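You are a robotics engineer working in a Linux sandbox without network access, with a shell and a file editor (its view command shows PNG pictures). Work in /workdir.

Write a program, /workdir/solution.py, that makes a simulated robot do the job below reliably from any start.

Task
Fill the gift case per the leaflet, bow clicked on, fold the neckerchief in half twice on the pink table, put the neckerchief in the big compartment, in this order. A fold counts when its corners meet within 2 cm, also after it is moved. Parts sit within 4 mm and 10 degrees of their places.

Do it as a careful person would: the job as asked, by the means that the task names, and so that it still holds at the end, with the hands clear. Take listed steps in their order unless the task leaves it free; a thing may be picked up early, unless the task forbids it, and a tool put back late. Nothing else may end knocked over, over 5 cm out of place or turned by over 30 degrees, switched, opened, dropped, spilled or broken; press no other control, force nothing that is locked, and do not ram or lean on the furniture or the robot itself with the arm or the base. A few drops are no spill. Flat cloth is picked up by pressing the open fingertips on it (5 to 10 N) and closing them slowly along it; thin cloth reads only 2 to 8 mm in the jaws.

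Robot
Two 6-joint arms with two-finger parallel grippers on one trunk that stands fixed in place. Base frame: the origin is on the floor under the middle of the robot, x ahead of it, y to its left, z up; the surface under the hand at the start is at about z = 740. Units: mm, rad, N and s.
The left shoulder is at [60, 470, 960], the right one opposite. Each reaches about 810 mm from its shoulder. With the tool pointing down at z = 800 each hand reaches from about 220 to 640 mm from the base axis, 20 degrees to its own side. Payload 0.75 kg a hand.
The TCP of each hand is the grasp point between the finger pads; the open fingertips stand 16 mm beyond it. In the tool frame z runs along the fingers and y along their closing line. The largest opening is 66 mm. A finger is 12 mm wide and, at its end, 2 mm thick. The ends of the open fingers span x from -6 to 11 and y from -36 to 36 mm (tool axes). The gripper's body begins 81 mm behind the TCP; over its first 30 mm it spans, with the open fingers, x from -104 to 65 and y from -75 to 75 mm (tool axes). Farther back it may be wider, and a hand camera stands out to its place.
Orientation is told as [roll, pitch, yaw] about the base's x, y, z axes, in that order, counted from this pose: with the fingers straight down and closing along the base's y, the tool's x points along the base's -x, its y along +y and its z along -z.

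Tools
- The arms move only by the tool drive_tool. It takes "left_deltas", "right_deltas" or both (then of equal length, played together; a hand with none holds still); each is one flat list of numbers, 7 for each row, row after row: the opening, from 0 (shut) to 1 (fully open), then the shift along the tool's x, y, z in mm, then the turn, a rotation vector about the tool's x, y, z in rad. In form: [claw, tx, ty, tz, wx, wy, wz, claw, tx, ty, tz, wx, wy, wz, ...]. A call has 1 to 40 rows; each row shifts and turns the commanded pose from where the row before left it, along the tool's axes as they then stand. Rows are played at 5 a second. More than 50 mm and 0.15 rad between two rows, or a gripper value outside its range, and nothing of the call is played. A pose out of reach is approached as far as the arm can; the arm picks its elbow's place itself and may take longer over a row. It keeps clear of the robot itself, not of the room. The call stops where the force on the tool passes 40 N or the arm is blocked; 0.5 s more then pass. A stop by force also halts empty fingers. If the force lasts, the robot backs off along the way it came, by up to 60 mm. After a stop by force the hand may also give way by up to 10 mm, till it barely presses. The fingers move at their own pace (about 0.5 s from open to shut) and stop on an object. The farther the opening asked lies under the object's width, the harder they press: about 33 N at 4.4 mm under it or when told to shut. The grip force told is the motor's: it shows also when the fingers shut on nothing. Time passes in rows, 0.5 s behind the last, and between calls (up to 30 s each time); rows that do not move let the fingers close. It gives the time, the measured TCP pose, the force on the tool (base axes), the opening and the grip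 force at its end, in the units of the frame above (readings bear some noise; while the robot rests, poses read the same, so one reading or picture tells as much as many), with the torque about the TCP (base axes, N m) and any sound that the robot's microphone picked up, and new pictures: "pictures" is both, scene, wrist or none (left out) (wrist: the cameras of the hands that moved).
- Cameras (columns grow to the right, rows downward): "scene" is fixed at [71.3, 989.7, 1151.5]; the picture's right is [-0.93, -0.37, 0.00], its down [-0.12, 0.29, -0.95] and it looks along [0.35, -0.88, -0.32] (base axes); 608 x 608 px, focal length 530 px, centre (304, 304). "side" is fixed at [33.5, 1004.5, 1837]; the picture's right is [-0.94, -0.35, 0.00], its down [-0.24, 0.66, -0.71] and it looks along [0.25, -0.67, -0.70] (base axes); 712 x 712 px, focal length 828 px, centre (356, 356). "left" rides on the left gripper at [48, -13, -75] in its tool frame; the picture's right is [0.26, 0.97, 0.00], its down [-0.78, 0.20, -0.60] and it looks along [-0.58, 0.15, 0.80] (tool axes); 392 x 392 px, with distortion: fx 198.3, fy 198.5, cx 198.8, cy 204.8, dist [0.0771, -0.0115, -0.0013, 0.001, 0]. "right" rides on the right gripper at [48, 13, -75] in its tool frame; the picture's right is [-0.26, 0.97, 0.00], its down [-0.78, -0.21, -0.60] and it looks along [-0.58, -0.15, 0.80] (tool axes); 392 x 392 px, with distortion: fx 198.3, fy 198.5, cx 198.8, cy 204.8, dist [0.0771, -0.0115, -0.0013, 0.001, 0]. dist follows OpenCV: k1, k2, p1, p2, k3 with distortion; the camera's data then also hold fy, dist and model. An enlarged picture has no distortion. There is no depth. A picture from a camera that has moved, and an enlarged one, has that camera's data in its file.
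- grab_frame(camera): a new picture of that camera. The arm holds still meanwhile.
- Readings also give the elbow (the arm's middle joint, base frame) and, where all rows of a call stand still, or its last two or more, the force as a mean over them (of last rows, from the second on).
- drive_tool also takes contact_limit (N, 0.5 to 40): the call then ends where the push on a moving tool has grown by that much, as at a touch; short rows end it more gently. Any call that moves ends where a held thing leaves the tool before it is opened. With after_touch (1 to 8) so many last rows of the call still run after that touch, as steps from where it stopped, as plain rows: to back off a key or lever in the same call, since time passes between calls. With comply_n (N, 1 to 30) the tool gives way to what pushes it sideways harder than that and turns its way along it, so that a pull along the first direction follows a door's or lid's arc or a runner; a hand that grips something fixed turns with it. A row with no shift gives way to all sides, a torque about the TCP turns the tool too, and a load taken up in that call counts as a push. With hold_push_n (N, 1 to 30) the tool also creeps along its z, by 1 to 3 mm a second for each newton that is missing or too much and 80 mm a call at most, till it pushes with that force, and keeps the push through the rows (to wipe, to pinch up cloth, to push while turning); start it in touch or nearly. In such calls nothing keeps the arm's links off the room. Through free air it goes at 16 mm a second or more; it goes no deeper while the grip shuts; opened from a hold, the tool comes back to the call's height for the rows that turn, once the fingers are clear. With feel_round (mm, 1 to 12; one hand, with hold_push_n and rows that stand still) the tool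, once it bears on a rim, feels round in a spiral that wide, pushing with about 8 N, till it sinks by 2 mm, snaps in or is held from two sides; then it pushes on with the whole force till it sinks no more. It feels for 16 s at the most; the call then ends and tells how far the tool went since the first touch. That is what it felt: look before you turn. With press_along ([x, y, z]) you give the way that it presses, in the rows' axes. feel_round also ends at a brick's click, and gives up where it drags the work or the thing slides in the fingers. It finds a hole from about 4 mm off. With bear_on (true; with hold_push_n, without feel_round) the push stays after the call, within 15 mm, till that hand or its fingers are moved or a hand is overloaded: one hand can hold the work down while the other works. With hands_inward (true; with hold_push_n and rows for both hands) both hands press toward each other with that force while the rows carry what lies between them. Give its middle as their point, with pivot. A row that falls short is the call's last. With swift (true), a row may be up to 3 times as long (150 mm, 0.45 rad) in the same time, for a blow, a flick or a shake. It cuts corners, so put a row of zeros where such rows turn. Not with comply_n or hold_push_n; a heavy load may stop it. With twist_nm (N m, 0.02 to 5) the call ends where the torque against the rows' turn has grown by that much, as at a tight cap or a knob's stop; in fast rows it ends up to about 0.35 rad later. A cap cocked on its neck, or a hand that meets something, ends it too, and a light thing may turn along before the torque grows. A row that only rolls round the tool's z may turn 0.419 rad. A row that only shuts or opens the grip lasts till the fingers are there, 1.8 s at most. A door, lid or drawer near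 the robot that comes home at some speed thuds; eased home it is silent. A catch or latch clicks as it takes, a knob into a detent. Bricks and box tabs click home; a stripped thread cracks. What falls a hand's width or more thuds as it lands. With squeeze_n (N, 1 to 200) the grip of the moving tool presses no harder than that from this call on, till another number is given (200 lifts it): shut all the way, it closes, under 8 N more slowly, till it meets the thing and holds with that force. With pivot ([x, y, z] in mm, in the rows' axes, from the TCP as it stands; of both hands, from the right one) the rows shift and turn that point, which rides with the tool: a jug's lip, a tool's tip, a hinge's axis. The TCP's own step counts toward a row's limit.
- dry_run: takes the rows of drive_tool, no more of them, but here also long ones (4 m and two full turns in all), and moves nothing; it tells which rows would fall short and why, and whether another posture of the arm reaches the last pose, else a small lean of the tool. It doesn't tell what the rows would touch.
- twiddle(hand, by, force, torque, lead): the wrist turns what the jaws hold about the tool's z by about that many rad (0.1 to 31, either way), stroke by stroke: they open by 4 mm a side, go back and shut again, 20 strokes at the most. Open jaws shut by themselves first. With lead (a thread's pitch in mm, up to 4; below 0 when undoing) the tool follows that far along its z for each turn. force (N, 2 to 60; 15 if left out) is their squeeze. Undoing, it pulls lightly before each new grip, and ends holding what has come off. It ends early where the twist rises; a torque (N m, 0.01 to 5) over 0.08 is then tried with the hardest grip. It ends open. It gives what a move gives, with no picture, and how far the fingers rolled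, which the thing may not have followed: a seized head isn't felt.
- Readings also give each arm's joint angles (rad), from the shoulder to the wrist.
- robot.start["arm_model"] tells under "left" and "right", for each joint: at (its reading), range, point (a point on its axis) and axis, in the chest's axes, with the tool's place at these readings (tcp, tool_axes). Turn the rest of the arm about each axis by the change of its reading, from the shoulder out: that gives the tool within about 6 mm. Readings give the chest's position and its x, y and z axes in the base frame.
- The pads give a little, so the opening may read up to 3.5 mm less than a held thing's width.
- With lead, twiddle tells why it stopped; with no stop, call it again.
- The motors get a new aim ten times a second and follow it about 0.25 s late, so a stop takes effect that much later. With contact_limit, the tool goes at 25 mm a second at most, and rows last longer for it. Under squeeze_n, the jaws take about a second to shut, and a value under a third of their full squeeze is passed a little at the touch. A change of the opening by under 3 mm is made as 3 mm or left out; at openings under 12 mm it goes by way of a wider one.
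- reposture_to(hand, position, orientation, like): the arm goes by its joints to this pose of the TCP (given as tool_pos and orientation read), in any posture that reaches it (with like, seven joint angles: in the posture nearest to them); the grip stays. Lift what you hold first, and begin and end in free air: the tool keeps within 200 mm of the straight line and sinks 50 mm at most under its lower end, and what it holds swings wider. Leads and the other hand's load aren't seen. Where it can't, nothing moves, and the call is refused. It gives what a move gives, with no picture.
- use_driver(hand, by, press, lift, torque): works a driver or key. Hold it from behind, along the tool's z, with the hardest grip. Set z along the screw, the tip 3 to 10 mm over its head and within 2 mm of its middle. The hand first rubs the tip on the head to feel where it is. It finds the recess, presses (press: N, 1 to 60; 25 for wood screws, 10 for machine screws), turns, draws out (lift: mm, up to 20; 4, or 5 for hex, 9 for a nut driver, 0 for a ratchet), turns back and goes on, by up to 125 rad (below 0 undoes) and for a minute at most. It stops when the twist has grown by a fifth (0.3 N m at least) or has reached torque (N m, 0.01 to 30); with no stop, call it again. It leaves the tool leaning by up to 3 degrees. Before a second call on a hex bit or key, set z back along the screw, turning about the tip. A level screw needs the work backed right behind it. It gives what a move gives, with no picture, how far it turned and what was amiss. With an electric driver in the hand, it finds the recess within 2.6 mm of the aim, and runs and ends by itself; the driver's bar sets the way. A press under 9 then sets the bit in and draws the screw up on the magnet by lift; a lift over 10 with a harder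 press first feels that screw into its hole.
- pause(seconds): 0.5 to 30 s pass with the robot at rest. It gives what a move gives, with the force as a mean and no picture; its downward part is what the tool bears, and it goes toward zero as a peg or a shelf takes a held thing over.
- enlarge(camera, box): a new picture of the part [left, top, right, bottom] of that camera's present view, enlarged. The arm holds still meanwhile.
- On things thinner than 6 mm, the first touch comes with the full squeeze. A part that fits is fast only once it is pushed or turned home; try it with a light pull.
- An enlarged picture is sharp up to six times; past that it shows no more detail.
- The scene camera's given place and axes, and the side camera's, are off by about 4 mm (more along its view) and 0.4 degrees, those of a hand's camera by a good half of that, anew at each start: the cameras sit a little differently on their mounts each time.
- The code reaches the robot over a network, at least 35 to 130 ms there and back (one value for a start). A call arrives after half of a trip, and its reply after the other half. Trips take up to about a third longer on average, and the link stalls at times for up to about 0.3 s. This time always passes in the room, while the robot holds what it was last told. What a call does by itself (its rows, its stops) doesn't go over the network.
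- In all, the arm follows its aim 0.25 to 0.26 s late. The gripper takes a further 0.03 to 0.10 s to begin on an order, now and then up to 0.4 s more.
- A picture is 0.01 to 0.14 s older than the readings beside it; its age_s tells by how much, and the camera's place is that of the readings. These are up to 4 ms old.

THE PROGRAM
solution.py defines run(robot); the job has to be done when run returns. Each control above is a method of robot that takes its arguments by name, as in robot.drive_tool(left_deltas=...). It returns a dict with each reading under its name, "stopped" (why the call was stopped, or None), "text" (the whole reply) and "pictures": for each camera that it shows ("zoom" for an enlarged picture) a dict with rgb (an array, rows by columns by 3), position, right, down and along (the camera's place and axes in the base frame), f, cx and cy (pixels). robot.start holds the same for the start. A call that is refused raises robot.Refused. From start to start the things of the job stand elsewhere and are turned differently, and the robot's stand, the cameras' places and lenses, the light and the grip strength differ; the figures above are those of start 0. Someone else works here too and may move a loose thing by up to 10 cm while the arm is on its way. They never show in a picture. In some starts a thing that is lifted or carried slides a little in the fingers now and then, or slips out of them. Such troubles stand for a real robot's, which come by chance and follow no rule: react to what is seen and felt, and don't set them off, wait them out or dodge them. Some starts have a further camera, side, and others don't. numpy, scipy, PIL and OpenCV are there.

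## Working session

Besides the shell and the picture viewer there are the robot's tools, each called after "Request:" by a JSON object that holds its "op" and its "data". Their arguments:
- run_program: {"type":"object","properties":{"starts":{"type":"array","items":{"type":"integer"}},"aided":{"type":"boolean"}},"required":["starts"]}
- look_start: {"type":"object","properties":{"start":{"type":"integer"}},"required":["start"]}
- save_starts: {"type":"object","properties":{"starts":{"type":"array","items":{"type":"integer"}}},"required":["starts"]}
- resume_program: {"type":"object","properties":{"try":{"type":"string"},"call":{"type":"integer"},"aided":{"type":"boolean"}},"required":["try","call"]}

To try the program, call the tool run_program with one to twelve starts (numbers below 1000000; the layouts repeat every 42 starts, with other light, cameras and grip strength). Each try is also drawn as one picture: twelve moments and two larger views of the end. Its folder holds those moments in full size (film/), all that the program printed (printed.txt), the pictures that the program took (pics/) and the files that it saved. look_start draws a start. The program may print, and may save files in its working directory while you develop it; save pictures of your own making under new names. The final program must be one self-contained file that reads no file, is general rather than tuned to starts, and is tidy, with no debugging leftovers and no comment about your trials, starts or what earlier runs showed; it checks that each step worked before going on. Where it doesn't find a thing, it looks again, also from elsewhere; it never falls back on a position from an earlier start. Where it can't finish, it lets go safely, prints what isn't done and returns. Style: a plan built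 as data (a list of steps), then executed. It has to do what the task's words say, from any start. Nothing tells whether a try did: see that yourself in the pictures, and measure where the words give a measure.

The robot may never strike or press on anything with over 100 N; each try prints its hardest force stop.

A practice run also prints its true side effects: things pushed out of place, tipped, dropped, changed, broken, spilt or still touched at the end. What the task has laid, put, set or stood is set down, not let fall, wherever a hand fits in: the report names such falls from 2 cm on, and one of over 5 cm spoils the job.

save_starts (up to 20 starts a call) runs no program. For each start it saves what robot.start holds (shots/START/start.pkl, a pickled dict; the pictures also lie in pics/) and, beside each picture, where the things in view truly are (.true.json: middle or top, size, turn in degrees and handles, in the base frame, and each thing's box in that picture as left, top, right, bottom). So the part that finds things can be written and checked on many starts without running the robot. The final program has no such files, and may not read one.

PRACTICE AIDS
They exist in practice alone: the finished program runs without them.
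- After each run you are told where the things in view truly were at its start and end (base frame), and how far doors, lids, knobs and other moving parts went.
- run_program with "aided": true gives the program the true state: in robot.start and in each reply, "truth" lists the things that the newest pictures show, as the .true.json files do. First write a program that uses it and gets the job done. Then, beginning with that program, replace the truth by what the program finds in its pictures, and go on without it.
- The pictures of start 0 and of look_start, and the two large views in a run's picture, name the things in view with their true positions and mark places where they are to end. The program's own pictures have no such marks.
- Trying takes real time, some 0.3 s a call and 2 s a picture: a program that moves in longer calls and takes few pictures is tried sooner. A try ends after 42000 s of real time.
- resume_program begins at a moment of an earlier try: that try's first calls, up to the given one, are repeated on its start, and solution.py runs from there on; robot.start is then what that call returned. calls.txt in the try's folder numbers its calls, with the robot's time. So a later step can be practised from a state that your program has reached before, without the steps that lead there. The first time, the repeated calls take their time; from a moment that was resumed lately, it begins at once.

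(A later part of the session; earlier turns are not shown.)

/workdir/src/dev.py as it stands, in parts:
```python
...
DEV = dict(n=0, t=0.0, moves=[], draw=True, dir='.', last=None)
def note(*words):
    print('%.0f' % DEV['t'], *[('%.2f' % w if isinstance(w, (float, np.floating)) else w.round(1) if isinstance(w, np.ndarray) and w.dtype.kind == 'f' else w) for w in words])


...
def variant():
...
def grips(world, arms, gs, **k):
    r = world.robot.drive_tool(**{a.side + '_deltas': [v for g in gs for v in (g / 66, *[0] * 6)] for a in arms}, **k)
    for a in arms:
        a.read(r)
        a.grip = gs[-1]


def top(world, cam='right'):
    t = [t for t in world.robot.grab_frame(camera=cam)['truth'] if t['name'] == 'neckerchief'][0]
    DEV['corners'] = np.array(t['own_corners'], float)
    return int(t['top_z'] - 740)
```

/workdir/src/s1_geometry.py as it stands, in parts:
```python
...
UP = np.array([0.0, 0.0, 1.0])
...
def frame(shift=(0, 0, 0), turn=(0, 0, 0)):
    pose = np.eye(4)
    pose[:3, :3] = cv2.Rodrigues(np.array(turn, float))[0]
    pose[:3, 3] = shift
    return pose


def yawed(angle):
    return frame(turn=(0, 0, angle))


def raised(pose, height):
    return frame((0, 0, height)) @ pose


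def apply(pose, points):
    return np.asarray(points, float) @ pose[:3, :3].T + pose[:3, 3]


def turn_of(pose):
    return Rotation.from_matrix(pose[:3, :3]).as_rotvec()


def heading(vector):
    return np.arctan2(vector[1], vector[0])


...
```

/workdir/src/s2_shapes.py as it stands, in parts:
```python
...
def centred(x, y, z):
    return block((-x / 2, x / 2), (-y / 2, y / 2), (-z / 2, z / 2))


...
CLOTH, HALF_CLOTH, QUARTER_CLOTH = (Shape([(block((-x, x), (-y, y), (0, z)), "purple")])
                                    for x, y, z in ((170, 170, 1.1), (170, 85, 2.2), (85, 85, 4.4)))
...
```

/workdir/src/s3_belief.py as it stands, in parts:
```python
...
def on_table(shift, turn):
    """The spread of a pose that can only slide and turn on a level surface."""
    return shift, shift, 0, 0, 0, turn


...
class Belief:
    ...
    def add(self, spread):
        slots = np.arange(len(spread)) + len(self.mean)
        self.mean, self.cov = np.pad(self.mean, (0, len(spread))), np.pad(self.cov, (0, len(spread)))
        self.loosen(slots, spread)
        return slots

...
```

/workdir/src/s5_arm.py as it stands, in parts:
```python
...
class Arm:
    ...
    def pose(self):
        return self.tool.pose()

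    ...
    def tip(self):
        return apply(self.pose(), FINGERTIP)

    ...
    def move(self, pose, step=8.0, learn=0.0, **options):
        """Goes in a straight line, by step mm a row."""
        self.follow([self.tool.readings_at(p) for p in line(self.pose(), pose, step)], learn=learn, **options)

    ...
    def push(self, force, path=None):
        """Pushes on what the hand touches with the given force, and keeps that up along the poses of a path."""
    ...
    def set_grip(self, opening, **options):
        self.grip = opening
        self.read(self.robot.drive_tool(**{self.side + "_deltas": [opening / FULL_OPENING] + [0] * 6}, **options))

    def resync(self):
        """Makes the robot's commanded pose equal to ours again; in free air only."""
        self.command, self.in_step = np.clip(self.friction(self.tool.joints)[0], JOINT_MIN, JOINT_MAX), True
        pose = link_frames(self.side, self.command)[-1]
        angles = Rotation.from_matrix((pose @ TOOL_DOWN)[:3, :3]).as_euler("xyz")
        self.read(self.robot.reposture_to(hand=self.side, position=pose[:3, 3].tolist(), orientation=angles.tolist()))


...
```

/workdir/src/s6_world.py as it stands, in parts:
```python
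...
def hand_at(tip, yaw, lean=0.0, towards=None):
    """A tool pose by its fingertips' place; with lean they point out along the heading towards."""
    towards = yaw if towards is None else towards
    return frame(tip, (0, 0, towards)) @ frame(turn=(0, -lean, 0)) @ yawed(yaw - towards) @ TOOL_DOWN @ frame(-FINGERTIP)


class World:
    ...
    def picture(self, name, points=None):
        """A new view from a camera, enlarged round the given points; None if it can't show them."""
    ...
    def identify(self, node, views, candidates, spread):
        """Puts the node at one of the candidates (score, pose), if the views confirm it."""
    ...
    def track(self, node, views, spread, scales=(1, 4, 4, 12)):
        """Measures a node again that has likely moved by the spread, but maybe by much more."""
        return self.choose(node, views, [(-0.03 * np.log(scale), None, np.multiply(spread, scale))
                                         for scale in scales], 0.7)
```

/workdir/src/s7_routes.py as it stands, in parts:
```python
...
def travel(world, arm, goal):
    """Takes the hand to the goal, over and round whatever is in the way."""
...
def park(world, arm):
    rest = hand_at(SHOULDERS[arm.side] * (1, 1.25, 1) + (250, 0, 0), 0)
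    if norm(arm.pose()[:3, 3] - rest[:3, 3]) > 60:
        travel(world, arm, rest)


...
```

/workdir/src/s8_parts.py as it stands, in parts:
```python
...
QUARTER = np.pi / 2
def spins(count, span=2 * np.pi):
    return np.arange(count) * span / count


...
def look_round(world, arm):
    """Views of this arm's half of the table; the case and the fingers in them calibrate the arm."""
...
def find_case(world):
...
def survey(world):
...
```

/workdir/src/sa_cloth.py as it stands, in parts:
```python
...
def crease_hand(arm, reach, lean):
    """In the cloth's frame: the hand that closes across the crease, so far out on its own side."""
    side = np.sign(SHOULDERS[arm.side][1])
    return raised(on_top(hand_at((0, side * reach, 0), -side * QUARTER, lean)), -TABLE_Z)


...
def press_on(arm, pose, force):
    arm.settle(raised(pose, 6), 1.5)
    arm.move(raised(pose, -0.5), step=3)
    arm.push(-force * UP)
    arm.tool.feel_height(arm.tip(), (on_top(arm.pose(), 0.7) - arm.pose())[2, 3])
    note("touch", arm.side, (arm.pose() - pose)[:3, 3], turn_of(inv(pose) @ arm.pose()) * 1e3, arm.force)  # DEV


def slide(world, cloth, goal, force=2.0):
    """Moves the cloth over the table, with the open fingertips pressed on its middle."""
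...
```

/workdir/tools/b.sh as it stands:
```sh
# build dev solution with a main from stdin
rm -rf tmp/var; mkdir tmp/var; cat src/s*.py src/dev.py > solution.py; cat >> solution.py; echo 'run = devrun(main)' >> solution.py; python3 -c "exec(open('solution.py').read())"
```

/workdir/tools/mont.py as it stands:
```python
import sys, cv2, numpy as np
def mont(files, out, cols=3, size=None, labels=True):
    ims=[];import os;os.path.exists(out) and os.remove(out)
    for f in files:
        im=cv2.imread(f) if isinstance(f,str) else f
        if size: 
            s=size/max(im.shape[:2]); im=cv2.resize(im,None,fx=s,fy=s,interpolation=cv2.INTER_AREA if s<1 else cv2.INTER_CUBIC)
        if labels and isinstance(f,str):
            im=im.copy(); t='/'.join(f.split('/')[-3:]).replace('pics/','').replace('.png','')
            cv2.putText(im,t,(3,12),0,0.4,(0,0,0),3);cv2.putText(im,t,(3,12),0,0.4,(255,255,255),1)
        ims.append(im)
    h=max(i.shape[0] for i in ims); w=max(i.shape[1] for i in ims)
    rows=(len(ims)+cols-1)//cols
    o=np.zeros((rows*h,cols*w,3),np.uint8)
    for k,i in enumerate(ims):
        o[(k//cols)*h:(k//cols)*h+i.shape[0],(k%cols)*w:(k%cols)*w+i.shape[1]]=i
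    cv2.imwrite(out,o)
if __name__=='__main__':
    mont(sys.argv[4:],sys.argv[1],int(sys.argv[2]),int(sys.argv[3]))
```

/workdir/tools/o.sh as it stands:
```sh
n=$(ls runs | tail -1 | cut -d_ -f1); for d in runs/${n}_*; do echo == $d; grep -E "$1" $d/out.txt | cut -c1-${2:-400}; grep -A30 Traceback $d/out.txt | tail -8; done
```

Request:
{"op": "run_program", "data": {"starts": [1,3,7,15], "aided": true}}

```text
start 1: the program ran to its end; ended at 242 s after 150 calls; force stops 0; side effects: none; picture: runs/032_start1/film.png
truly, at the start (base frame, mm): long divider middle [415.0, 202.0, 765.0], turned 0.0 degrees; short divider middle [285.0, 333.0, 765.0], turned -90.0 degrees; short divider middle [285.0, 297.0, 765.0], turned -90.0 degrees; short divider middle [285.0, 261.0, 765.0], turned -90.0 degrees; greeting card middle [285.0, 369.0, 767.0], turned 0.0 degrees; soap box middle [642.0, 387.0, 779.0], turned -51.0 degrees; rose water bottle middle [327.0, 462.0, 785.0], turned -22.0 degrees; amber oil bottle middle [364.0, 338.0, 785.0], turned 147.0 degrees; incense box middle [543.0, 365.0, 779.0], turned -153.0 degrees; red bow middle [650.0, 154.0, 752.0], turned 178.0 degrees; neckerchief middle [415.0, -256.0, 740.0], its own corners [[257.0, -75.0, 740.0], [234.0, -414.0, 740.0], [573.0, -437.0, 740.0], [596.0, -98.0, 740.0]], 100% lying open; pink table top [580.0, -70.0, 740.0], turned -90.0 degrees; big compartment top [447.0, 45.0, 746.0], turned -90.0 degrees; gift case middle [415.0, 45.0, 765.0], turned -90.0 degrees
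truly, at the end (base frame, mm): long divider middle [415.0, 202.0, 765.0], turned 0.0 degrees; short divider middle [285.0, 333.0, 765.0], turned -90.0 degrees; short divider middle [285.0, 297.0, 765.0], turned -90.0 degrees; short divider middle [285.0, 261.0, 765.0], turned -90.0 degrees; greeting card middle [285.0, 369.0, 767.0], turned 0.0 degrees; soap box middle [642.0, 387.0, 779.0], turned -51.0 degrees; rose water bottle middle [327.0, 462.0, 785.0], turned -22.0 degrees; amber oil bottle middle [364.0, 338.0, 785.0], turned 147.0 degrees; incense box middle [543.0, 365.0, 779.0], turned -153.0 degrees; red bow middle [650.0, 154.0, 752.0], turned 178.0 degrees; neckerchief middle [371.0, -195.0, 755.0], its own corners [[366.0, -301.0, 743.0], [394.0, -220.0, 741.0], [432.0, -190.0, 740.0], [323.0, -121.0, 800.0]], 19% lying open; pink table top [580.0, -70.0, 740.0], turned -90.0 degrees; big compartment top [428.0, 66.0, 746.0], turned -90.0 degrees; gift case middle [397.0, 67.0, 765.0], turned -90.0 degrees; gift case leaflet middle [800.0, -11.0, 873.0], turned -89.0 degrees

start 3: the program ran to its end; ended at 311 s after 168 calls; force stops 0; side effects: none; picture: runs/032_start3/film.png
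truly, at the start (base frame, mm): long divider middle [468.0, 384.0, 759.0], turned -105.0 degrees; short divider middle [285.0, 333.0, 765.0], turned -90.0 degrees; short divider middle [285.0, 297.0, 765.0], turned -90.0 degrees; short divider middle [285.0, 261.0, 765.0], turned -90.0 degrees; greeting card middle [285.0, 369.0, 767.0], turned 0.0 degrees; soap box middle [658.0, 245.0, 779.0], turned 167.0 degrees; rose water bottle middle [659.0, 353.0, 785.0], turned -116.0 degrees; amber oil bottle middle [554.0, 239.0, 785.0], turned -101.0 degrees; incense box middle [275.0, 497.0, 779.0], turned 113.0 degrees; red bow middle [359.0, 325.0, 752.0], turned -66.0 degrees; neckerchief middle [482.0, -276.0, 740.0], its own corners [[321.0, -97.0, 740.0], [303.0, -437.0, 740.0], [643.0, -455.0, 740.0], [661.0, -115.0, 740.0]], 100% lying open; pink table top [580.0, -70.0, 740.0], turned -90.0 degrees; big compartment top [447.0, 45.0, 746.0], turned -90.0 degrees; gift case middle [415.0, 45.0, 765.0], turned -90.0 degrees
truly, at the end (base frame, mm): long divider middle [468.0, 384.0, 759.0], turned -105.0 degrees; short divider middle [285.0, 333.0, 765.0], turned -90.0 degrees; short divider middle [285.0, 297.0, 765.0], turned -90.0 degrees; short divider middle [285.0, 261.0, 765.0], turned -90.0 degrees; greeting card middle [285.0, 369.0, 767.0], turned 0.0 degrees; soap box middle [658.0, 245.0, 779.0], turned 167.0 degrees; rose water bottle middle [659.0, 353.0, 785.0], turned -116.0 degrees; amber oil bottle middle [554.0, 239.0, 785.0], turned -101.0 degrees; incense box middle [275.0, 497.0, 779.0], turned 113.0 degrees; red bow middle [359.0, 325.0, 752.0], turned -66.0 degrees; neckerchief middle [377.0, -259.0, 753.0], its own corners [[253.0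, -177.0, 740.0], [276.0, -338.0, 740.0], [375.0, -358.0, 741.0], [323.0, -228.0, 740.0]], 29% lying open; pink table top [580.0, -70.0, 740.0], turned -90.0 degrees; big compartment top [427.0, 65.0, 746.0], turned -90.0 degrees; gift case middle [396.0, 65.0, 765.0], turned -90.0 degrees; gift case leaflet middle [781.0, -74.0, 873.0], turned -79.0 degrees

start 7: the program ran to its end; ended at 238 s after 134 calls; force stops 0; side effects: none; picture: runs/032_start7/film.png
truly, at the start (base frame, mm): long divider middle [415.0, 202.0, 765.0], turned 0.0 degrees; short divider middle [285.0, 333.0, 765.0], turned -90.0 degrees; short divider middle [285.0, 297.0, 765.0], turned -90.0 degrees; short divider middle [285.0, 261.0, 765.0], turned -90.0 degrees; greeting card middle [285.0, 369.0, 767.0], turned 0.0 degrees; soap box middle [471.0, 279.0, 779.0], turned 174.0 degrees; rose water bottle middle [379.0, 380.0, 785.0], turned -135.0 degrees; amber oil bottle middle [669.0, 220.0, 785.0], turned -114.0 degrees; incense box middle [470.0, 474.0, 779.0], turned -65.0 degrees; red bow middle [510.0, 358.0, 752.0], turned -21.0 degrees; neckerchief middle [431.0, -298.0, 740.0], its own corners [[276.0, -114.0, 740.0], [247.0, -453.0, 740.0], [586.0, -482.0, 740.0], [615.0, -143.0, 740.0]], 100% lying open; pink table top [580.0, -70.0, 740.0], turned -90.0 degrees; big compartment top [447.0, 45.0, 746.0], turned -90.0 degrees; gift case middle [415.0, 45.0, 765.0], turned -90.0 degrees
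truly, at the end (base frame, mm): long divider middle [415.0, 202.0, 765.0], turned 0.0 degrees; short divider middle [285.0, 333.0, 765.0], turned -90.0 degrees; short divider middle [285.0, 297.0, 765.0], turned -90.0 degrees; short divider middle [285.0, 261.0, 765.0], turned -90.0 degrees; greeting card middle [285.0, 369.0, 767.0], turned 0.0 degrees; soap box middle [471.0, 279.0, 779.0], turned 174.0 degrees; rose water bottle middle [379.0, 380.0, 785.0], turned -135.0 degrees; amber oil bottle middle [669.0, 220.0, 785.0], turned -114.0 degrees; incense box middle [470.0, 474.0, 779.0], turned -65.0 degrees; red bow middle [510.0, 358.0, 752.0], turned -21.0 degrees; neckerchief middle [375.0, -126.0, 751.0], its own corners [[273.0, -206.0, 755.0], [310.0, -223.0, 751.0], [271.0, -93.0, 740.0], [293.0, -100.0, 740.0]], 26% lying open; pink table top [580.0, -70.0, 740.0], turned -90.0 degrees; big compartment top [427.0, 64.0, 746.0], turned -90.0 degrees; gift case middle [395.0, 65.0, 765.0], turned -90.0 degrees; gift case leaflet middle [771.0, -46.0, 873.0], turned -81.0 degrees

start 15: the program ran to its end; ended at 299 s after 174 calls; force stops 0; side effects: none; picture: runs/032_start15/film.png
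truly, at the start (base frame, mm): long divider middle [415.0, 202.0, 765.0], turned 0.0 degrees; short divider middle [285.0, 333.0, 765.0], turned -90.0 degrees; short divider middle [285.0, 297.0, 765.0], turned -90.0 degrees; short divider middle [285.0, 261.0, 765.0], turned -90.0 degrees; greeting card middle [285.0, 369.0, 767.0], turned 0.0 degrees; soap box middle [363.0, 285.0, 779.0], turned -167.0 degrees; rose water bottle middle [553.0, 192.0, 785.0], turned -76.0 degrees; amber oil bottle middle [384.0, 429.0, 785.0], turned -11.0 degrees; incense box middle [482.0, 398.0, 779.0], turned 25.0 degrees; red bow middle [695.0, 371.0, 752.0], turned -23.0 degrees; neckerchief middle [421.0, -315.0, 740.0], its own corners [[247.0, -149.0, 740.0], [255.0, -489.0, 740.0], [595.0, -481.0, 740.0], [587.0, -141.0, 740.0]], 100% lying open; pink table top [580.0, -70.0, 740.0], turned -90.0 degrees; big compartment top [447.0, 45.0, 746.0], turned -90.0 degrees; gift case middle [415.0, 45.0, 765.0], turned -90.0 degrees
truly, at the end (base frame, mm): long divider middle [415.0, 202.0, 765.0], turned 0.0 degrees; short divider middle [285.0, 333.0, 765.0], turned -90.0 degrees; short divider middle [285.0, 297.0, 765.0], turned -90.0 degrees; short divider middle [285.0, 261.0, 765.0], turned -90.0 degrees; greeting card middle [285.0, 369.0, 767.0], turned 0.0 degrees; soap box middle [363.0, 285.0, 779.0], turned -167.0 degrees; rose water bottle middle [553.0, 192.0, 785.0], turned -76.0 degrees; amber oil bottle middle [384.0, 429.0, 785.0], turned -11.0 degrees; incense box middle [482.0, 398.0, 779.0], turned 25.0 degrees; red bow middle [695.0, 371.0, 752.0], turned -23.0 degrees; neckerchief middle [527.0, -158.0, 746.0], its own corners [[335.0, -264.0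, 744.0], [635.0, -199.0, 763.0], [562.0, -84.0, 741.0], [491.0, -41.0, 740.0]], 39% lying open; pink table top [580.0, -70.0, 740.0], turned -90.0 degrees; big compartment top [427.0, 66.0, 746.0], turned -90.0 degrees; gift case middle [395.0, 66.0, 765.0], turned -90.0 degrees; gift case leaflet middle [812.0, -68.0, 873.0], turned -87.0 degrees
```

```bash
cd /workdir; sh tools/o.sh 'VARIANT|TEST|GAPS|STOP|track' 200
```

```text
== runs/032_start1
0 VARIANT 3
104 track True [1.  0.8] -0.20
112 TEST right 1.80 16 [  -1.1 -159.7    1.4]
124 TEST left 0.00 24.00
136 TEST left 0.00 24.00
146 TEST left 0.00 24.00
169 GAPS [335, 359, 267, 24, 193, 204]
169 track False [0. 0.] 0.00
178 track False [0. 0.] 0.00
186 TEST right 1.80 34 [  1.3 -77.1   1.5]
198 TEST left 0.00 28.00
209 TEST left 0.00 28.00
221 TEST left 0.00 28.00
242 GAPS [85, 129, 193, 48, 135, 142]
== runs/032_start15
0 VARIANT 2
108 track True [ 2.8 -4. ] -0.83
118 TEST right 0.00 10 [   1.1 -162.1    1.4]
133 TEST right 5.10 17 [  -0.8 -162.1    1.3]
150 TEST left 0.00 24.00
161 TEST left 0.00 24.00
173 TEST left 0.00 24.00
198 GAPS [312, 300, 297, 135, 220, 88]
198 track False [0. 0.] 0.00
208 track False [0. 0.] 0.00
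216 TEST right 0.00 30 [  1.4 -81.5   1.4]
227 TEST right 0.00 31 [  0.5 -82.5   1.3]
236 TEST right 0.00 31 [  1.6 -81.4   1.4]
251 TEST left 0.00 24.00
263 TEST left 0.00 24.00
276 TEST left 0.00 24.00
299 GAPS [307, 289, 272, 137, 215, 83]
== runs/032_start3
0 VARIANT 1
114 track True [ 3.4 -1.1] -0.25
121 TEST right 1.80 16 [   1.1 -158.2    1.3]
136 TEST left 0.00 24.00
148 TEST left 3.90 24.00
174 TEST again 6.50
197 GAPS [339, 458, 338, 271, 452, 340]
197 track True [ -7.1 -22.9] 0.74
209 track False [0. 0.] 0.74
219 TEST right 0.00 29 [  1.1 -75.8   1.3]
230 TEST right 0.00 42 [ -0.6 -75.2   1.2]
246 TEST right 1.80 48 [  1.8 -75.4   1. ]
267 TEST left 30.90 32.00
287 TEST again 1.80
310 GAPS [162, 218, 86, 101, 119, 140]
== runs/032_start7
0 VARIANT 0
103 track True [ 0.6 -0.8] -2.54
110 TEST right 6.20 14 [  -0.9 -157.1    1.6]
123 TEST left 1.60 24.00
152 GAPS [340, 336, 50, 129, 332, 310]
152 track False [0. 0.] 0.00
162 track True [-6.4 10.4] 1.50
172 TEST right 1.60 23 [ -1.6 -72.    1.4]
185 TEST left 0.00 28.00
199 TEST left 0.00 28.00
212 TEST left 1.80 28.00
238 GAPS [40, 114, 108, 136, 124, 23]
```

```bash
cd /workdir; ls runs/032_start7/c*jpg runs/032_start3/c*jpg | tr '\n' ' ' | sed 's/runs.032_//g'; python3 tools/mont.py tmp/m.png 5 320 runs/032_start7/c0[2-6]*.jpg runs/032_start3/c0[3-8]*.jpg runs/032_start1/c0[3-6]*.jpg
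```

```text
start3/c01_1flat.jpg start3/c02_1right.jpg start3/c03_1tent.jpg start3/c04_1tent.jpg start3/c05_1ridge.jpg start3/c06_1hang.jpg start3/c07_1laid.jpg start3/c08_1free.jpg start3/c09_2flat.jpg start3/c10_2right.jpg start3/c11_2tent.jpg start3/c12_2ridge.jpg start3/c13_2hang.jpg start3/c14_2laid.jpg start3/c15_2free.jpg start7/c01_1flat.jpg start7/c02_1right.jpg start7/c03_1tent.jpg start7/c04_1hang.jpg start7/c05_1laid.jpg start7/c06_1free.jpg start7/c07_2flat.jpg start7/c08_2right.jpg start7/c09_2tent.jpg start7/c10_2tent.jpg start7/c11_2tent.jpg start7/c12_2hang.jpg start7/c13_2laid.jpg start7/c14_2free.jpg 
```

View /workdir/tmp/m.png

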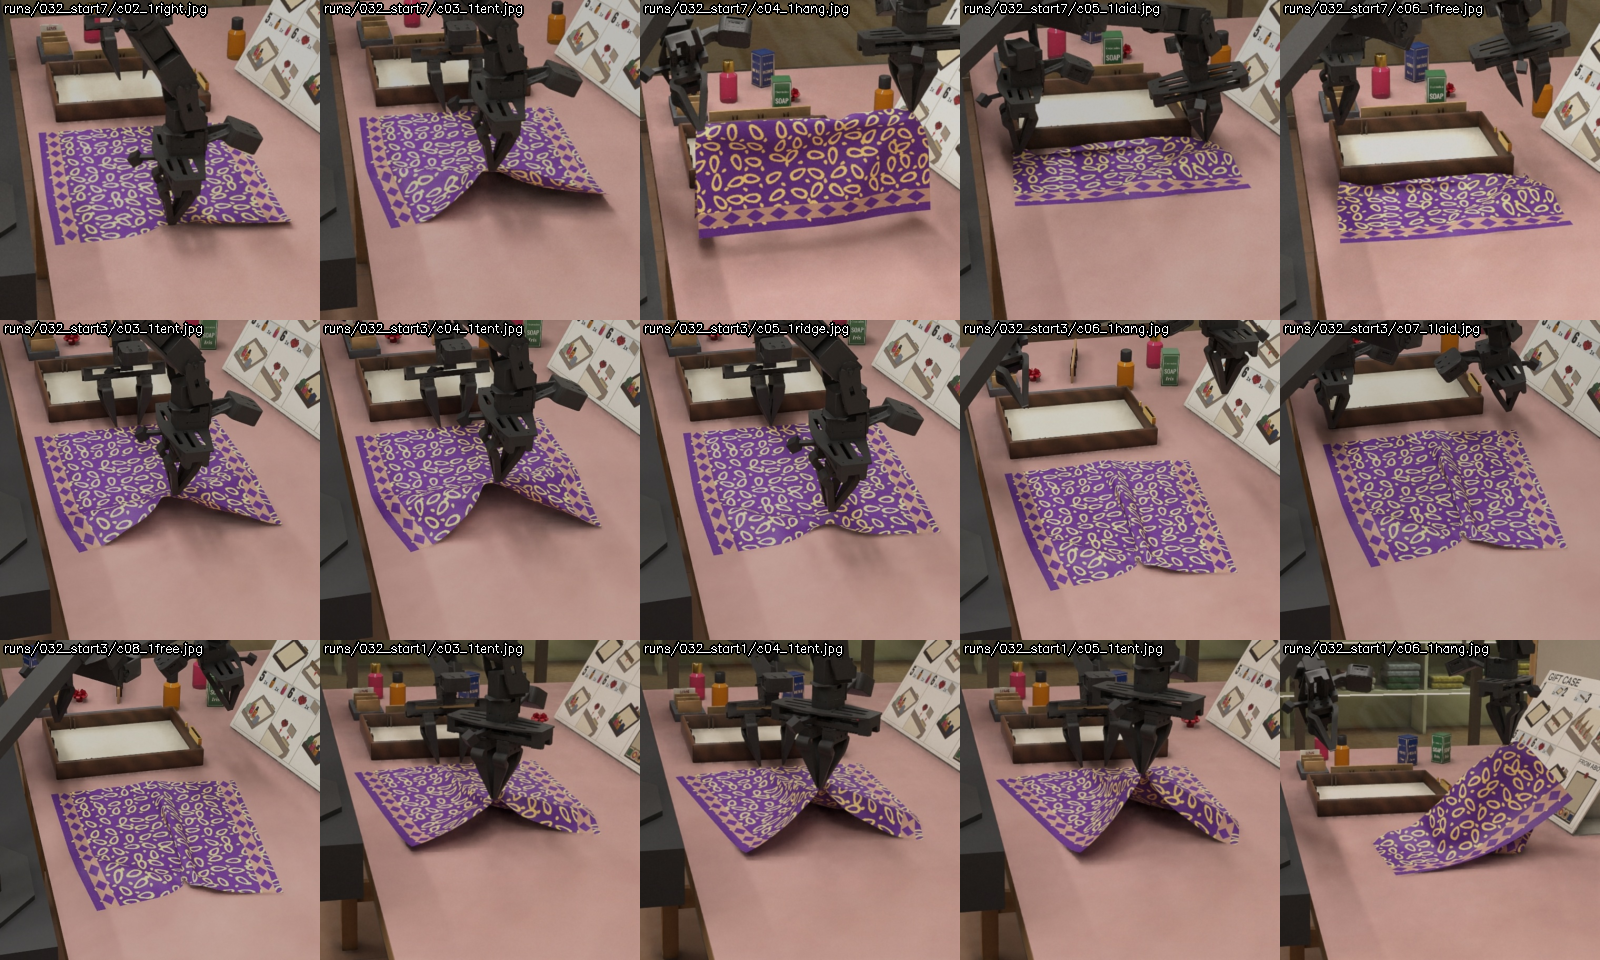

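```bash
cd /workdir; grep -E "SEE 1" runs/032_start7/out.txt runs/032_start3/out.txt -h | cut -c1-130; cat > tmp/main7.py <<'E'
def main(robot):
    v = variant()
    world = World(robot); DEV['draw'] = False
    survey(world); L, R = world.arms['left'], world.arms['right']; park(world, L)
    cloth = next(n for n in world.things if n.name == 'neckerchief')
    cloth.anchor = cloth.anchor @ yawed(min(spins(4), key=lambda a: abs(turn_of(cloth.pose() @ yawed(a))[2])))
    slide(world, cloth, frame((400, -410, 740)))
    R.move(raised(R.pose(), 150), step=25); L.grip = 66
    travel(world, L, hand_at((380, -125, 778), -QUARTER, 0.8))
    world.track(cloth, [world.picture(n) for n in ('left', 'right', 'side', 'scene')], on_table(2, 0.01)); B = cloth.pose()
    def look(tag, p):
        view = world.picture('left', p + centred(84, 2, 2)); DEV['k'] = DEV.get('k', 0) + 1; h = view.rgb.shape[0]
        cv2.imwrite('t%02d_%s.jpg' % (DEV['k'], tag), np.uint8(np.clip(view.rgb[h // 4:h * 3 // 4, :, ::-1], 0, 255)))
        t = [t for t in DEV['truth'] if t['name'] == 'neckerchief'][0]
        note('TEST', tag, 'top', int(t['top_z'] - 740), 'op', R.tool.opening, 'F', R.force.round(), apply(inv(B), R.tip()))
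    for x, inset, f in ([(0, 10, 7), (-90, 10, 2)], [(0, 1, 7), (-90, 6, 15)])[v]:
        P = B @ frame((x, 0, 0)) @ crease_hand(R, inset - 170, 0.3); p = apply(B, (x, 165, 4))
        R.grip = 66; R.move(raised(P, 25), step=20); press_on(R, P, f); look('start', p)
        for gs in np.split(np.linspace(66, 0, 15)[1:], 7):
            grips(world, [R], gs, squeeze_n=200); look('g%d' % gs[-1], p)
        R.move(raised(P, 15)); look('up', p); R.set_grip(40); R.move(raised(P, 40)); look('off', p)
E
sh tools/b.sh < tmp/main7.py
```

```text
103 SEE 1flat [[222, -58, 0], [209, -398, 0], [549, -411, 0], [562, -71, 0]] 1.00 0.00 [39.8, 36.0] {}
110 SEE 1right [[219, -76, 0], [214, -416, 0], [540, -427, 10], [559, -89, 0]] 0.99 14.00 [39.8, 6.2] {}
123 SEE 1tent [[220, -78, 0], [235, -417, 0], [539, -426, 26], [559, -91, 0]] 0.95 56.00 [39.8, 1.8] {}
136 SEE 1hang [[243, -274, 35], [582, -263, 45], [569, -180, 50], [242, -229, 43]] 0.15 197.00 [1.4, 1.8] {}
143 SEE 1laid [[234, -218, 0], [573, -221, 0], [546, -95, 0], [245, -171, 0]] 0.48 22.00 [1.4, 1.8] {}
152 SEE 1free [[234, -220, 0], [574, -221, 0], [546, -95, 0], [245, -171, 0]] 0.50 24.00 [20.5, 20.3] {}
114 SEE 1flat [[223, -64, 0], [223, -404, 0], [563, -405, 0], [563, -65, 0]] 1.00 0.00 [39.8, 35.9] {}
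121 SEE 1right [[221, -87, 0], [233, -427, 0], [555, -424, 16], [561, -86, 0]] 1.00 16.00 [39.8, 1.8] {}
136 SEE 1tent [[220, -87, 0], [241, -425, 0], [545, -426, 2], [561, -87, 0]] 0.98 48.00 [39.8, 1.6] {}
148 SEE 1tent [[221, -87, 0], [255, -423, 0], [535, -427, 2], [561, -88, 0]] 0.94 68.00 [40.0, 1.6] {}
164 SEE 1ridge [[235, -79, 0], [231, -419, 0], [550, -435, 0], [575, -96, 0]] 0.99 14.00 [3.9, 13.5] {}
186 SEE 1hang [[236, -92, 0], [254, -431, 0], [525, -448, 1], [574, -111, 0]] 0.93 17.00 [0.0, 0.0] {}
193 SEE 1laid [[236, -92, 0], [254, -431, 0], [525, -448, 1], [574, -111, 0]] 0.93 17.00 [0.0, 0.0] {}
197 SEE 1free [[236, -92, 0], [254, -431, 0], [525, -448, 1], [574, -111, 0]] 0.93 17.00 [20.0, 20.0] {}
```

Request:
{"op": "run_program", "data": {"starts": [0,15], "aided": true}}

```text
start 0: the program ran to its end; ended at 155 s after 94 calls; force stops 0; side effects: none; picture: runs/033_start0/film.png
truly, at the start (base frame, mm): long divider middle [478.0, 289.0, 759.0], turned 167.0 degrees; short divider middle [285.0, 333.0, 765.0], turned -90.0 degrees; short divider middle [285.0, 297.0, 765.0], turned -90.0 degrees; short divider middle [285.0, 261.0, 765.0], turned -90.0 degrees; greeting card middle [285.0, 369.0, 767.0], turned 0.0 degrees; soap box middle [436.0, 408.0, 779.0], turned 125.0 degrees; rose water bottle middle [622.0, 142.0, 785.0], turned 11.0 degrees; amber oil bottle middle [340.0, 460.0, 785.0], turned 117.0 degrees; incense box middle [641.0, 432.0, 779.0], turned -112.0 degrees; red bow middle [688.0, 268.0, 752.0], turned 171.0 degrees; neckerchief middle [443.0, -317.0, 740.0], its own corners [[266.0, -155.0, 740.0], [281.0, -494.0, 740.0], [620.0, -479.0, 740.0], [605.0, -140.0, 740.0]], 100%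 lying open; pink table top [580.0, -70.0, 740.0], turned -90.0 degrees; big compartment top [447.0, 45.0, 746.0], turned -90.0 degrees; gift case middle [415.0, 45.0, 765.0], turned -90.0 degrees
truly, at the end (base frame, mm): long divider middle [478.0, 289.0, 759.0], turned 167.0 degrees; short divider middle [285.0, 333.0, 765.0], turned -90.0 degrees; short divider middle [285.0, 297.0, 765.0], turned -90.0 degrees; short divider middle [285.0, 261.0, 765.0], turned -90.0 degrees; greeting card middle [285.0, 369.0, 767.0], turned 0.0 degrees; soap box middle [436.0, 408.0, 779.0], turned 125.0 degrees; rose water bottle middle [622.0, 142.0, 785.0], turned 11.0 degrees; amber oil bottle middle [340.0, 460.0, 785.0], turned 117.0 degrees; incense box middle [641.0, 432.0, 779.0], turned -112.0 degrees; red bow middle [688.0, 268.0, 752.0], turned 171.0 degrees; neckerchief middle [390.0, -373.0, 743.0], its own corners [[274.0, -220.0, 740.0], [223.0, -531.0, 740.0], [561.0, -530.0, 740.0], [517.0, -193.0, 740.0]], 87% lying open; big compartment top [447.0, 45.0, 746.0], turned -90.0 degrees; gift case middle [415.0, 45.0, 765.0], turned -90.0 degrees; gift case leaflet middle [770.0, -20.0, 873.0], turned -90.0 degrees

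start 15: the program ran to its end; ended at 137 s after 87 calls; force stops 0; side effects: none; picture: runs/033_start15/film.png
truly, at the start (base frame, mm): long divider middle [415.0, 202.0, 765.0], turned 0.0 degrees; short divider middle [285.0, 333.0, 765.0], turned -90.0 degrees; short divider middle [285.0, 297.0, 765.0], turned -90.0 degrees; short divider middle [285.0, 261.0, 765.0], turned -90.0 degrees; greeting card middle [285.0, 369.0, 767.0], turned 0.0 degrees; soap box middle [363.0, 285.0, 779.0], turned -167.0 degrees; rose water bottle middle [553.0, 192.0, 785.0], turned -76.0 degrees; amber oil bottle middle [384.0, 429.0, 785.0], turned -11.0 degrees; incense box middle [482.0, 398.0, 779.0], turned 25.0 degrees; red bow middle [695.0, 371.0, 752.0], turned -23.0 degrees; neckerchief middle [421.0, -315.0, 740.0], its own corners [[247.0, -149.0, 740.0], [255.0, -489.0, 740.0], [595.0, -481.0, 740.0], [587.0, -141.0, 740.0]], 100% lying open; pink table top [580.0, -70.0, 740.0], turned -90.0 degrees; big compartment top [447.0, 45.0, 746.0], turned -90.0 degrees; gift case middle [415.0, 45.0, 765.0], turned -90.0 degrees
truly, at the end (base frame, mm): long divider middle [415.0, 202.0, 765.0], turned 0.0 degrees; short divider middle [285.0, 333.0, 765.0], turned -90.0 degrees; short divider middle [285.0, 297.0, 765.0], turned -90.0 degrees; short divider middle [285.0, 261.0, 765.0], turned -90.0 degrees; greeting card middle [285.0, 369.0, 767.0], turned 0.0 degrees; soap box middle [363.0, 285.0, 779.0], turned -167.0 degrees; rose water bottle middle [553.0, 192.0, 785.0], turned -76.0 degrees; amber oil bottle middle [384.0, 429.0, 785.0], turned -11.0 degrees; incense box middle [482.0, 398.0, 779.0], turned 25.0 degrees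; red bow middle [695.0, 371.0, 752.0], turned -23.0 degrees; neckerchief middle [386.0, -375.0, 743.0], its own corners [[281.0, -214.0, 752.0], [213.0, -525.0, 740.0], [551.0, -538.0, 740.0], [513.0, -200.0, 740.0]], 85% lying open; pink table top [580.0, -70.0, 740.0], turned -90.0 degrees; gift case middle [415.0, 45.0, 765.0], turned -90.0 degrees; gift case leaflet middle [812.0, -68.0, 873.0], turned -87.0 degrees
```

```bash
cd /workdir; sh tools/o.sh 'VARIANT|TEST|GAPS|STOP|track' 100; cat tools/mont.py
```

```text
== runs/033_start0
0 VARIANT 1
106 TEST start top 0 op 66.00 F [-0. -1.  8.] [ -0.3 169.7   2.5]
106 TEST g56 top 0 op 56.40 F [0. 0. 9.] [  0.3 169.5   2.4]
106 TEST g47 top 0 op 47.10 F [-1. -0.  9.] [  0.3 169.5   2.4]
106 TEST g37 top 0 op 37.40 F [-1. -0.  9.] [  0.3 169.5   2.4]
106 TEST g28 top 16 op 27.80 F [-0.  0.  8.] [  0.3 169.5   2.5]
106 TEST g18 top 19 op 18.50 F [-1. -0.  9.] [  0.3 169.5   2.5]
106 TEST g9 top 22 op 9.80 F [-2. -1. 10.] [  0.2 169.6   2.5]
106 TEST g0 top 26 op 1.70 F [ 1. -0. 11.] [  0.4 169.6   2.5]
126 TEST up top 31 op 1.70 F [ 1.  1. -2.] [  0.7 169.3  17.6]
129 TEST off top 27 op 39.60 F [ 0.  0. -2.] [ -0.1 168.5  41.4]
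137 TEST start top 27 op 65.70 F [ 2.  2. 15.] [-90.6 164.2   2.4]
137 TEST g56 top 25 op 56.80 F [ 1.  1. 18.] [-90.4 164.3   2.3]
137 TEST g47 top 24 op 45.90 F [ 1.  0. 17.] [-90.3 164.    2.3]
137 TEST g37 top 24 op 36.70 F [-0.  1. 18.] [-90.  163.6   2.2]
137 TEST g28 top 23 op 27.70 F [-0.  2. 17.] [-90.3 163.5   2.2]
137 TEST g18 top 23 op 18.60 F [-1. -1. 19.] [-90.2 163.4   2.2]
137 TEST g9 top 26 op 8.50 F [ 0. -1. 13.] [-90.1 163.4   2.3]
137 TEST g0 top 25 op 1.70 F [ 1.  1. 18.] [-90.3 163.2   2.4]
152 TEST up top 29 op 1.70 F [-0.  0. -2.] [-92.5 162.9  15. ]
155 TEST off top 26 op 39.60 F [ 0.  1. -2.] [-91.8 162.9  41.1]
== runs/033_start15
0 VARIANT 0
103 TEST start top 0 op 65.90 F [-0. -0. 10.] [  0.3 161.5   2.7]
103 TEST g56 top 0 op 55.70 F [-1. -1. 10.] [  0.3 161.8   2.9]
103 TEST g47 top 0 op 45.40 F [-1.  0. 14.] [  0.3 161.6   2.8]
103 TEST g37 top 0 op 36.20 F [-0.  0. 12.] [  0.3 161.6   2.9]
103 TEST g28 top 0 op 27.20 F [-1. -1. 10.] [  0.4 161.8   3. ]
103 TEST g18 top 0 op 17.30 F [-2.  1. 12.] [  0.4 161.6   2.9]
103 TEST g9 top 12 op 12.50 F [-0.  1. 12.] [  0.5 161.7   2.9]
103 TEST g0 top 16 op 1.60 F [-1. -1. 11.] [  0.5 161.8   3. ]
115 TEST up top 21 op 1.60 F [ 1.  1. -3.] [  1.2 160.6  16.4]
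118 TEST off top 15 op 39.70 F [-0.  0. -2.] [  0.1 160.4  40.9]
124 TEST start top 15 op 65.60 F [-1. -0.  9.] [-88.4 161.    2.8]
124 TEST g56 top 15 op 57.00 F [-1. -1. 10.] [-89.7 161.6   2.6]
124 TEST g47 top 15 op 45.40 F [-2.  0. 11.] [-90.7 161.7   2.6]
124 TEST g37 top 15 op 35.80 F [-0. -0. 11.] [-90.8 162.    2.6]
124 TEST g28 top 16 op 27.20 F [-1.  0.  8.] [-90.8 162.2   2.7]
124 TEST g18 top 20 op 17.60 F [0. 0. 7.] [-90.  162.9   2.7]
124 TEST g9 top 21 op 9.60 F [-2.  1.  9.] [-90.4 162.6   2.7]
124 TEST g0 top 23 op 1.60 F [-0.  0.  6.] [-89.7 162.7   2.8]
137 STOP stopped in row 3 (right hand): the held thing left the tool; the commanded pose is now the 
  File "solution.py", line 770, in follow
    drive({self: path}, {self: grips}, **options)
    ~~~~~^^^^^^^^^^^^^^^^^^^^^^^^^^^^^^^^^^^^^^^^
  File "solution.py", line 832, in drive
    raise Trouble("the arm was stopped")
<run_path>.Trouble: the arm was stopped

real 197.914626121521 cpu 22.689382648
import sys, cv2, numpy as np
def mont(files, out, cols=3, size=None, labels=True):
    ims=[];import os;os.path.exists(out) and os.remove(out)
    for f in files:
        im=cv2.imread(f) if isinstance(f,str) else f
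        if size: 
            s=size/max(im.shape[:2]); im=cv2.resize(im,None,fx=s,fy=s,interpolation=cv2.INTER_AREA if s<1 else cv2.INTER_CUBIC)
        if labels and isinstance(f,str):
            im=im.copy(); t='/'.join(f.split('/')[-3:]).replace('pics/','').replace('.png','')
            cv2.putText(im,t,(3,12),0,0.4,(0,0,0),3);cv2.putText(im,t,(3,12),0,0.4,(255,255,255),1)
        ims.append(im)
    h=max(i.shape[0] for i in ims); w=max(i.shape[1] for i in ims)
    rows=(len(ims)+cols-1)//cols
    o=np.zeros((rows*h,cols*w,3),np.uint8)
    for k,i in enumerate(ims):
        o[(k//cols)*h:(k//cols)*h+i.shape[0],(k%cols)*w:(k%cols)*w+i.shape[1]]=i
    cv2.imwrite(out,o)
if __name__=='__main__':
    mont(sys.argv[4:],sys.argv[1],int(sys.argv[2]),int(sys.argv[3]))
```

```bash
cd /workdir; python3 tools/mont.py tmp/m.png 5 320 runs/033_start15/t0*.jpg runs/033_start15/t10*.jpg runs/033_start0/t0*.jpg runs/033_start0/t10*.jpg
```

```text
(no output)
```

View /workdir/tmp/m.png

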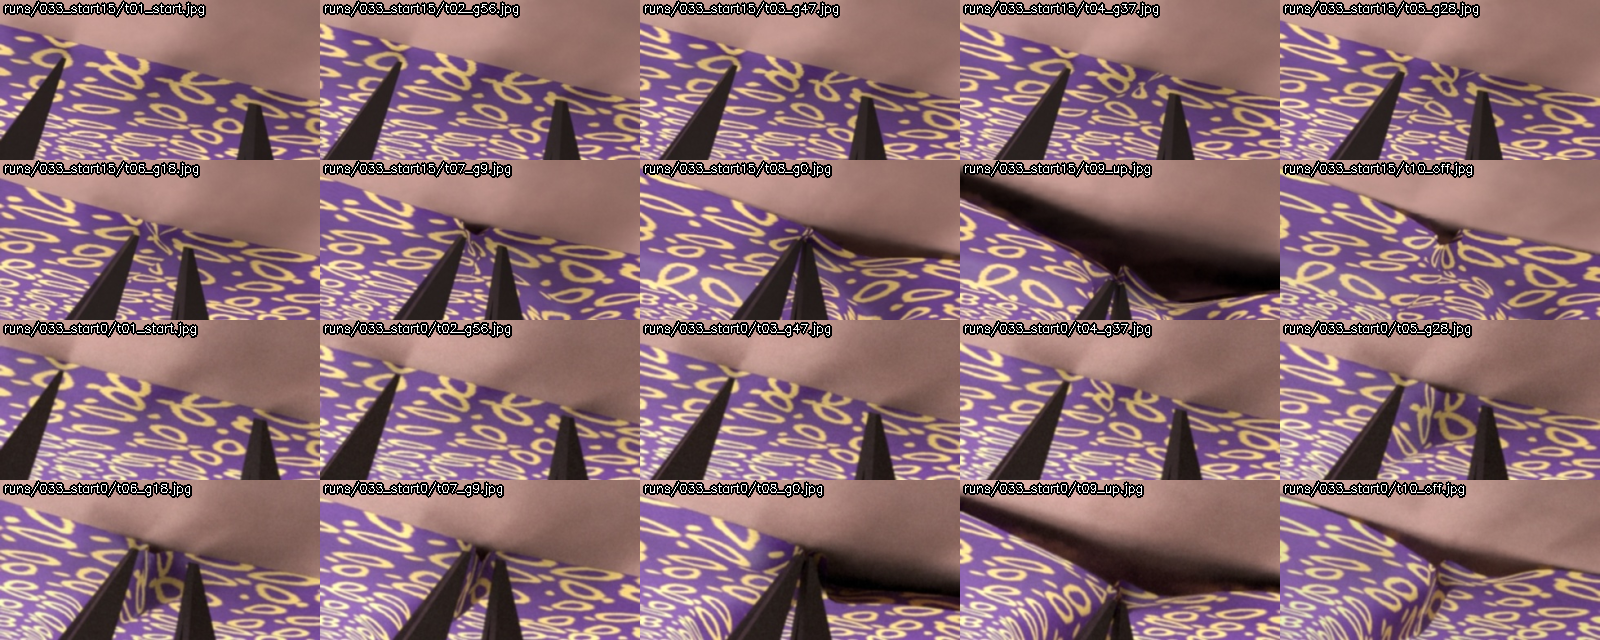

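```bash
cd /workdir; cat > tmp/main8.py <<'E'
def main(robot):
    v = variant()
    world = World(robot); DEV['draw'] = False
    L, R = world.arms['left'], world.arms['right']
    for a in (L, R): a.resync()
    find_case(world); views = look_round(world, R)
    top(world, 'side'); c = DEV['corners']; T = frame((*c.mean(0)[:2], 740), (0, 0, heading(c[2] - c[1] + c[3] - c[0])))
    cloth = world.add('neckerchief', CLOTH); world.identify(cloth, views + [world.picture(n) for n in world.fixed_cameras], [(1, T)], on_table(8, 0.03))
    M = cloth.pose() @ inv(T)
    slide(world, cloth, frame((440, -300, 740)))
    def E(side, x):
        c = DEV['corners']; a, b = c[side], c[(side + 1) % 4]; return M @ frame((*((a + b) / 2)[:2], 740), (0, 0, heading(b - a))) @ frame((x, 0, 0))
    C = CONDS
    for k, (side, x) in enumerate([(1, 0), (3, 0), (1, 40), (3, -40), (1, -45), (3, 45), (1, 9), (3, -9)]):
        cond = C[(k + k // 4 + v) % len(C)]; inset, f, rest, lean = cond
        t0 = top(world); B = E(side, x)
        P = B @ frame((0, inset, 0), (0, 0, np.pi * (side == 3))) @ crease_hand(R, 0, lean)
        R.grip = 66; R.move(raised(P, 40), step=30); press_on(R, P, f); tops = []
        for gs in np.split(np.linspace(66, 9, 19)[1:], 3):
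            grips(world, [R], np.repeat(gs, rest), squeeze_n=200); tops.append(top(world))
        c = apply(inv(B) @ M, DEV['corners']); tip = apply(inv(B), R.tip())
        d = [int(norm(c[side] - tip) - 170 - x), int(norm(c[(side + 1) % 4] - tip) - 170 + x)]
        grips(world, [R], [4.5, 0, 0]); tops.append(top(world)); op = R.tool.opening
        note('TEST', cond, 'before', t0, 'tops', tops, 'took', d, 'op', op, 'F', int(R.force[2]))
        grips(world, [R], np.linspace(0, 66, 12)[1:]); R.move(raised(P, 40))
        for n in range(3):
            if top(world) < 2: break
            R.grip = 24; R.move(raised(P, 15)); R.move(raised(P, -0.5), step=3); R.push(-4 * UP); grips(world, [R], np.linspace(24, 66, 8)[1:]); R.move(raised(P, 40))
E
(echo 'CONDS = [(1, 7, 1, 0.4), (1, 7, 4, 0.4), (10, 7, 1, 0.4), (10, 7, 4, 0.4)]'; cat tmp/main8.py) | sh tools/b.sh
```

```text
(no output)
```

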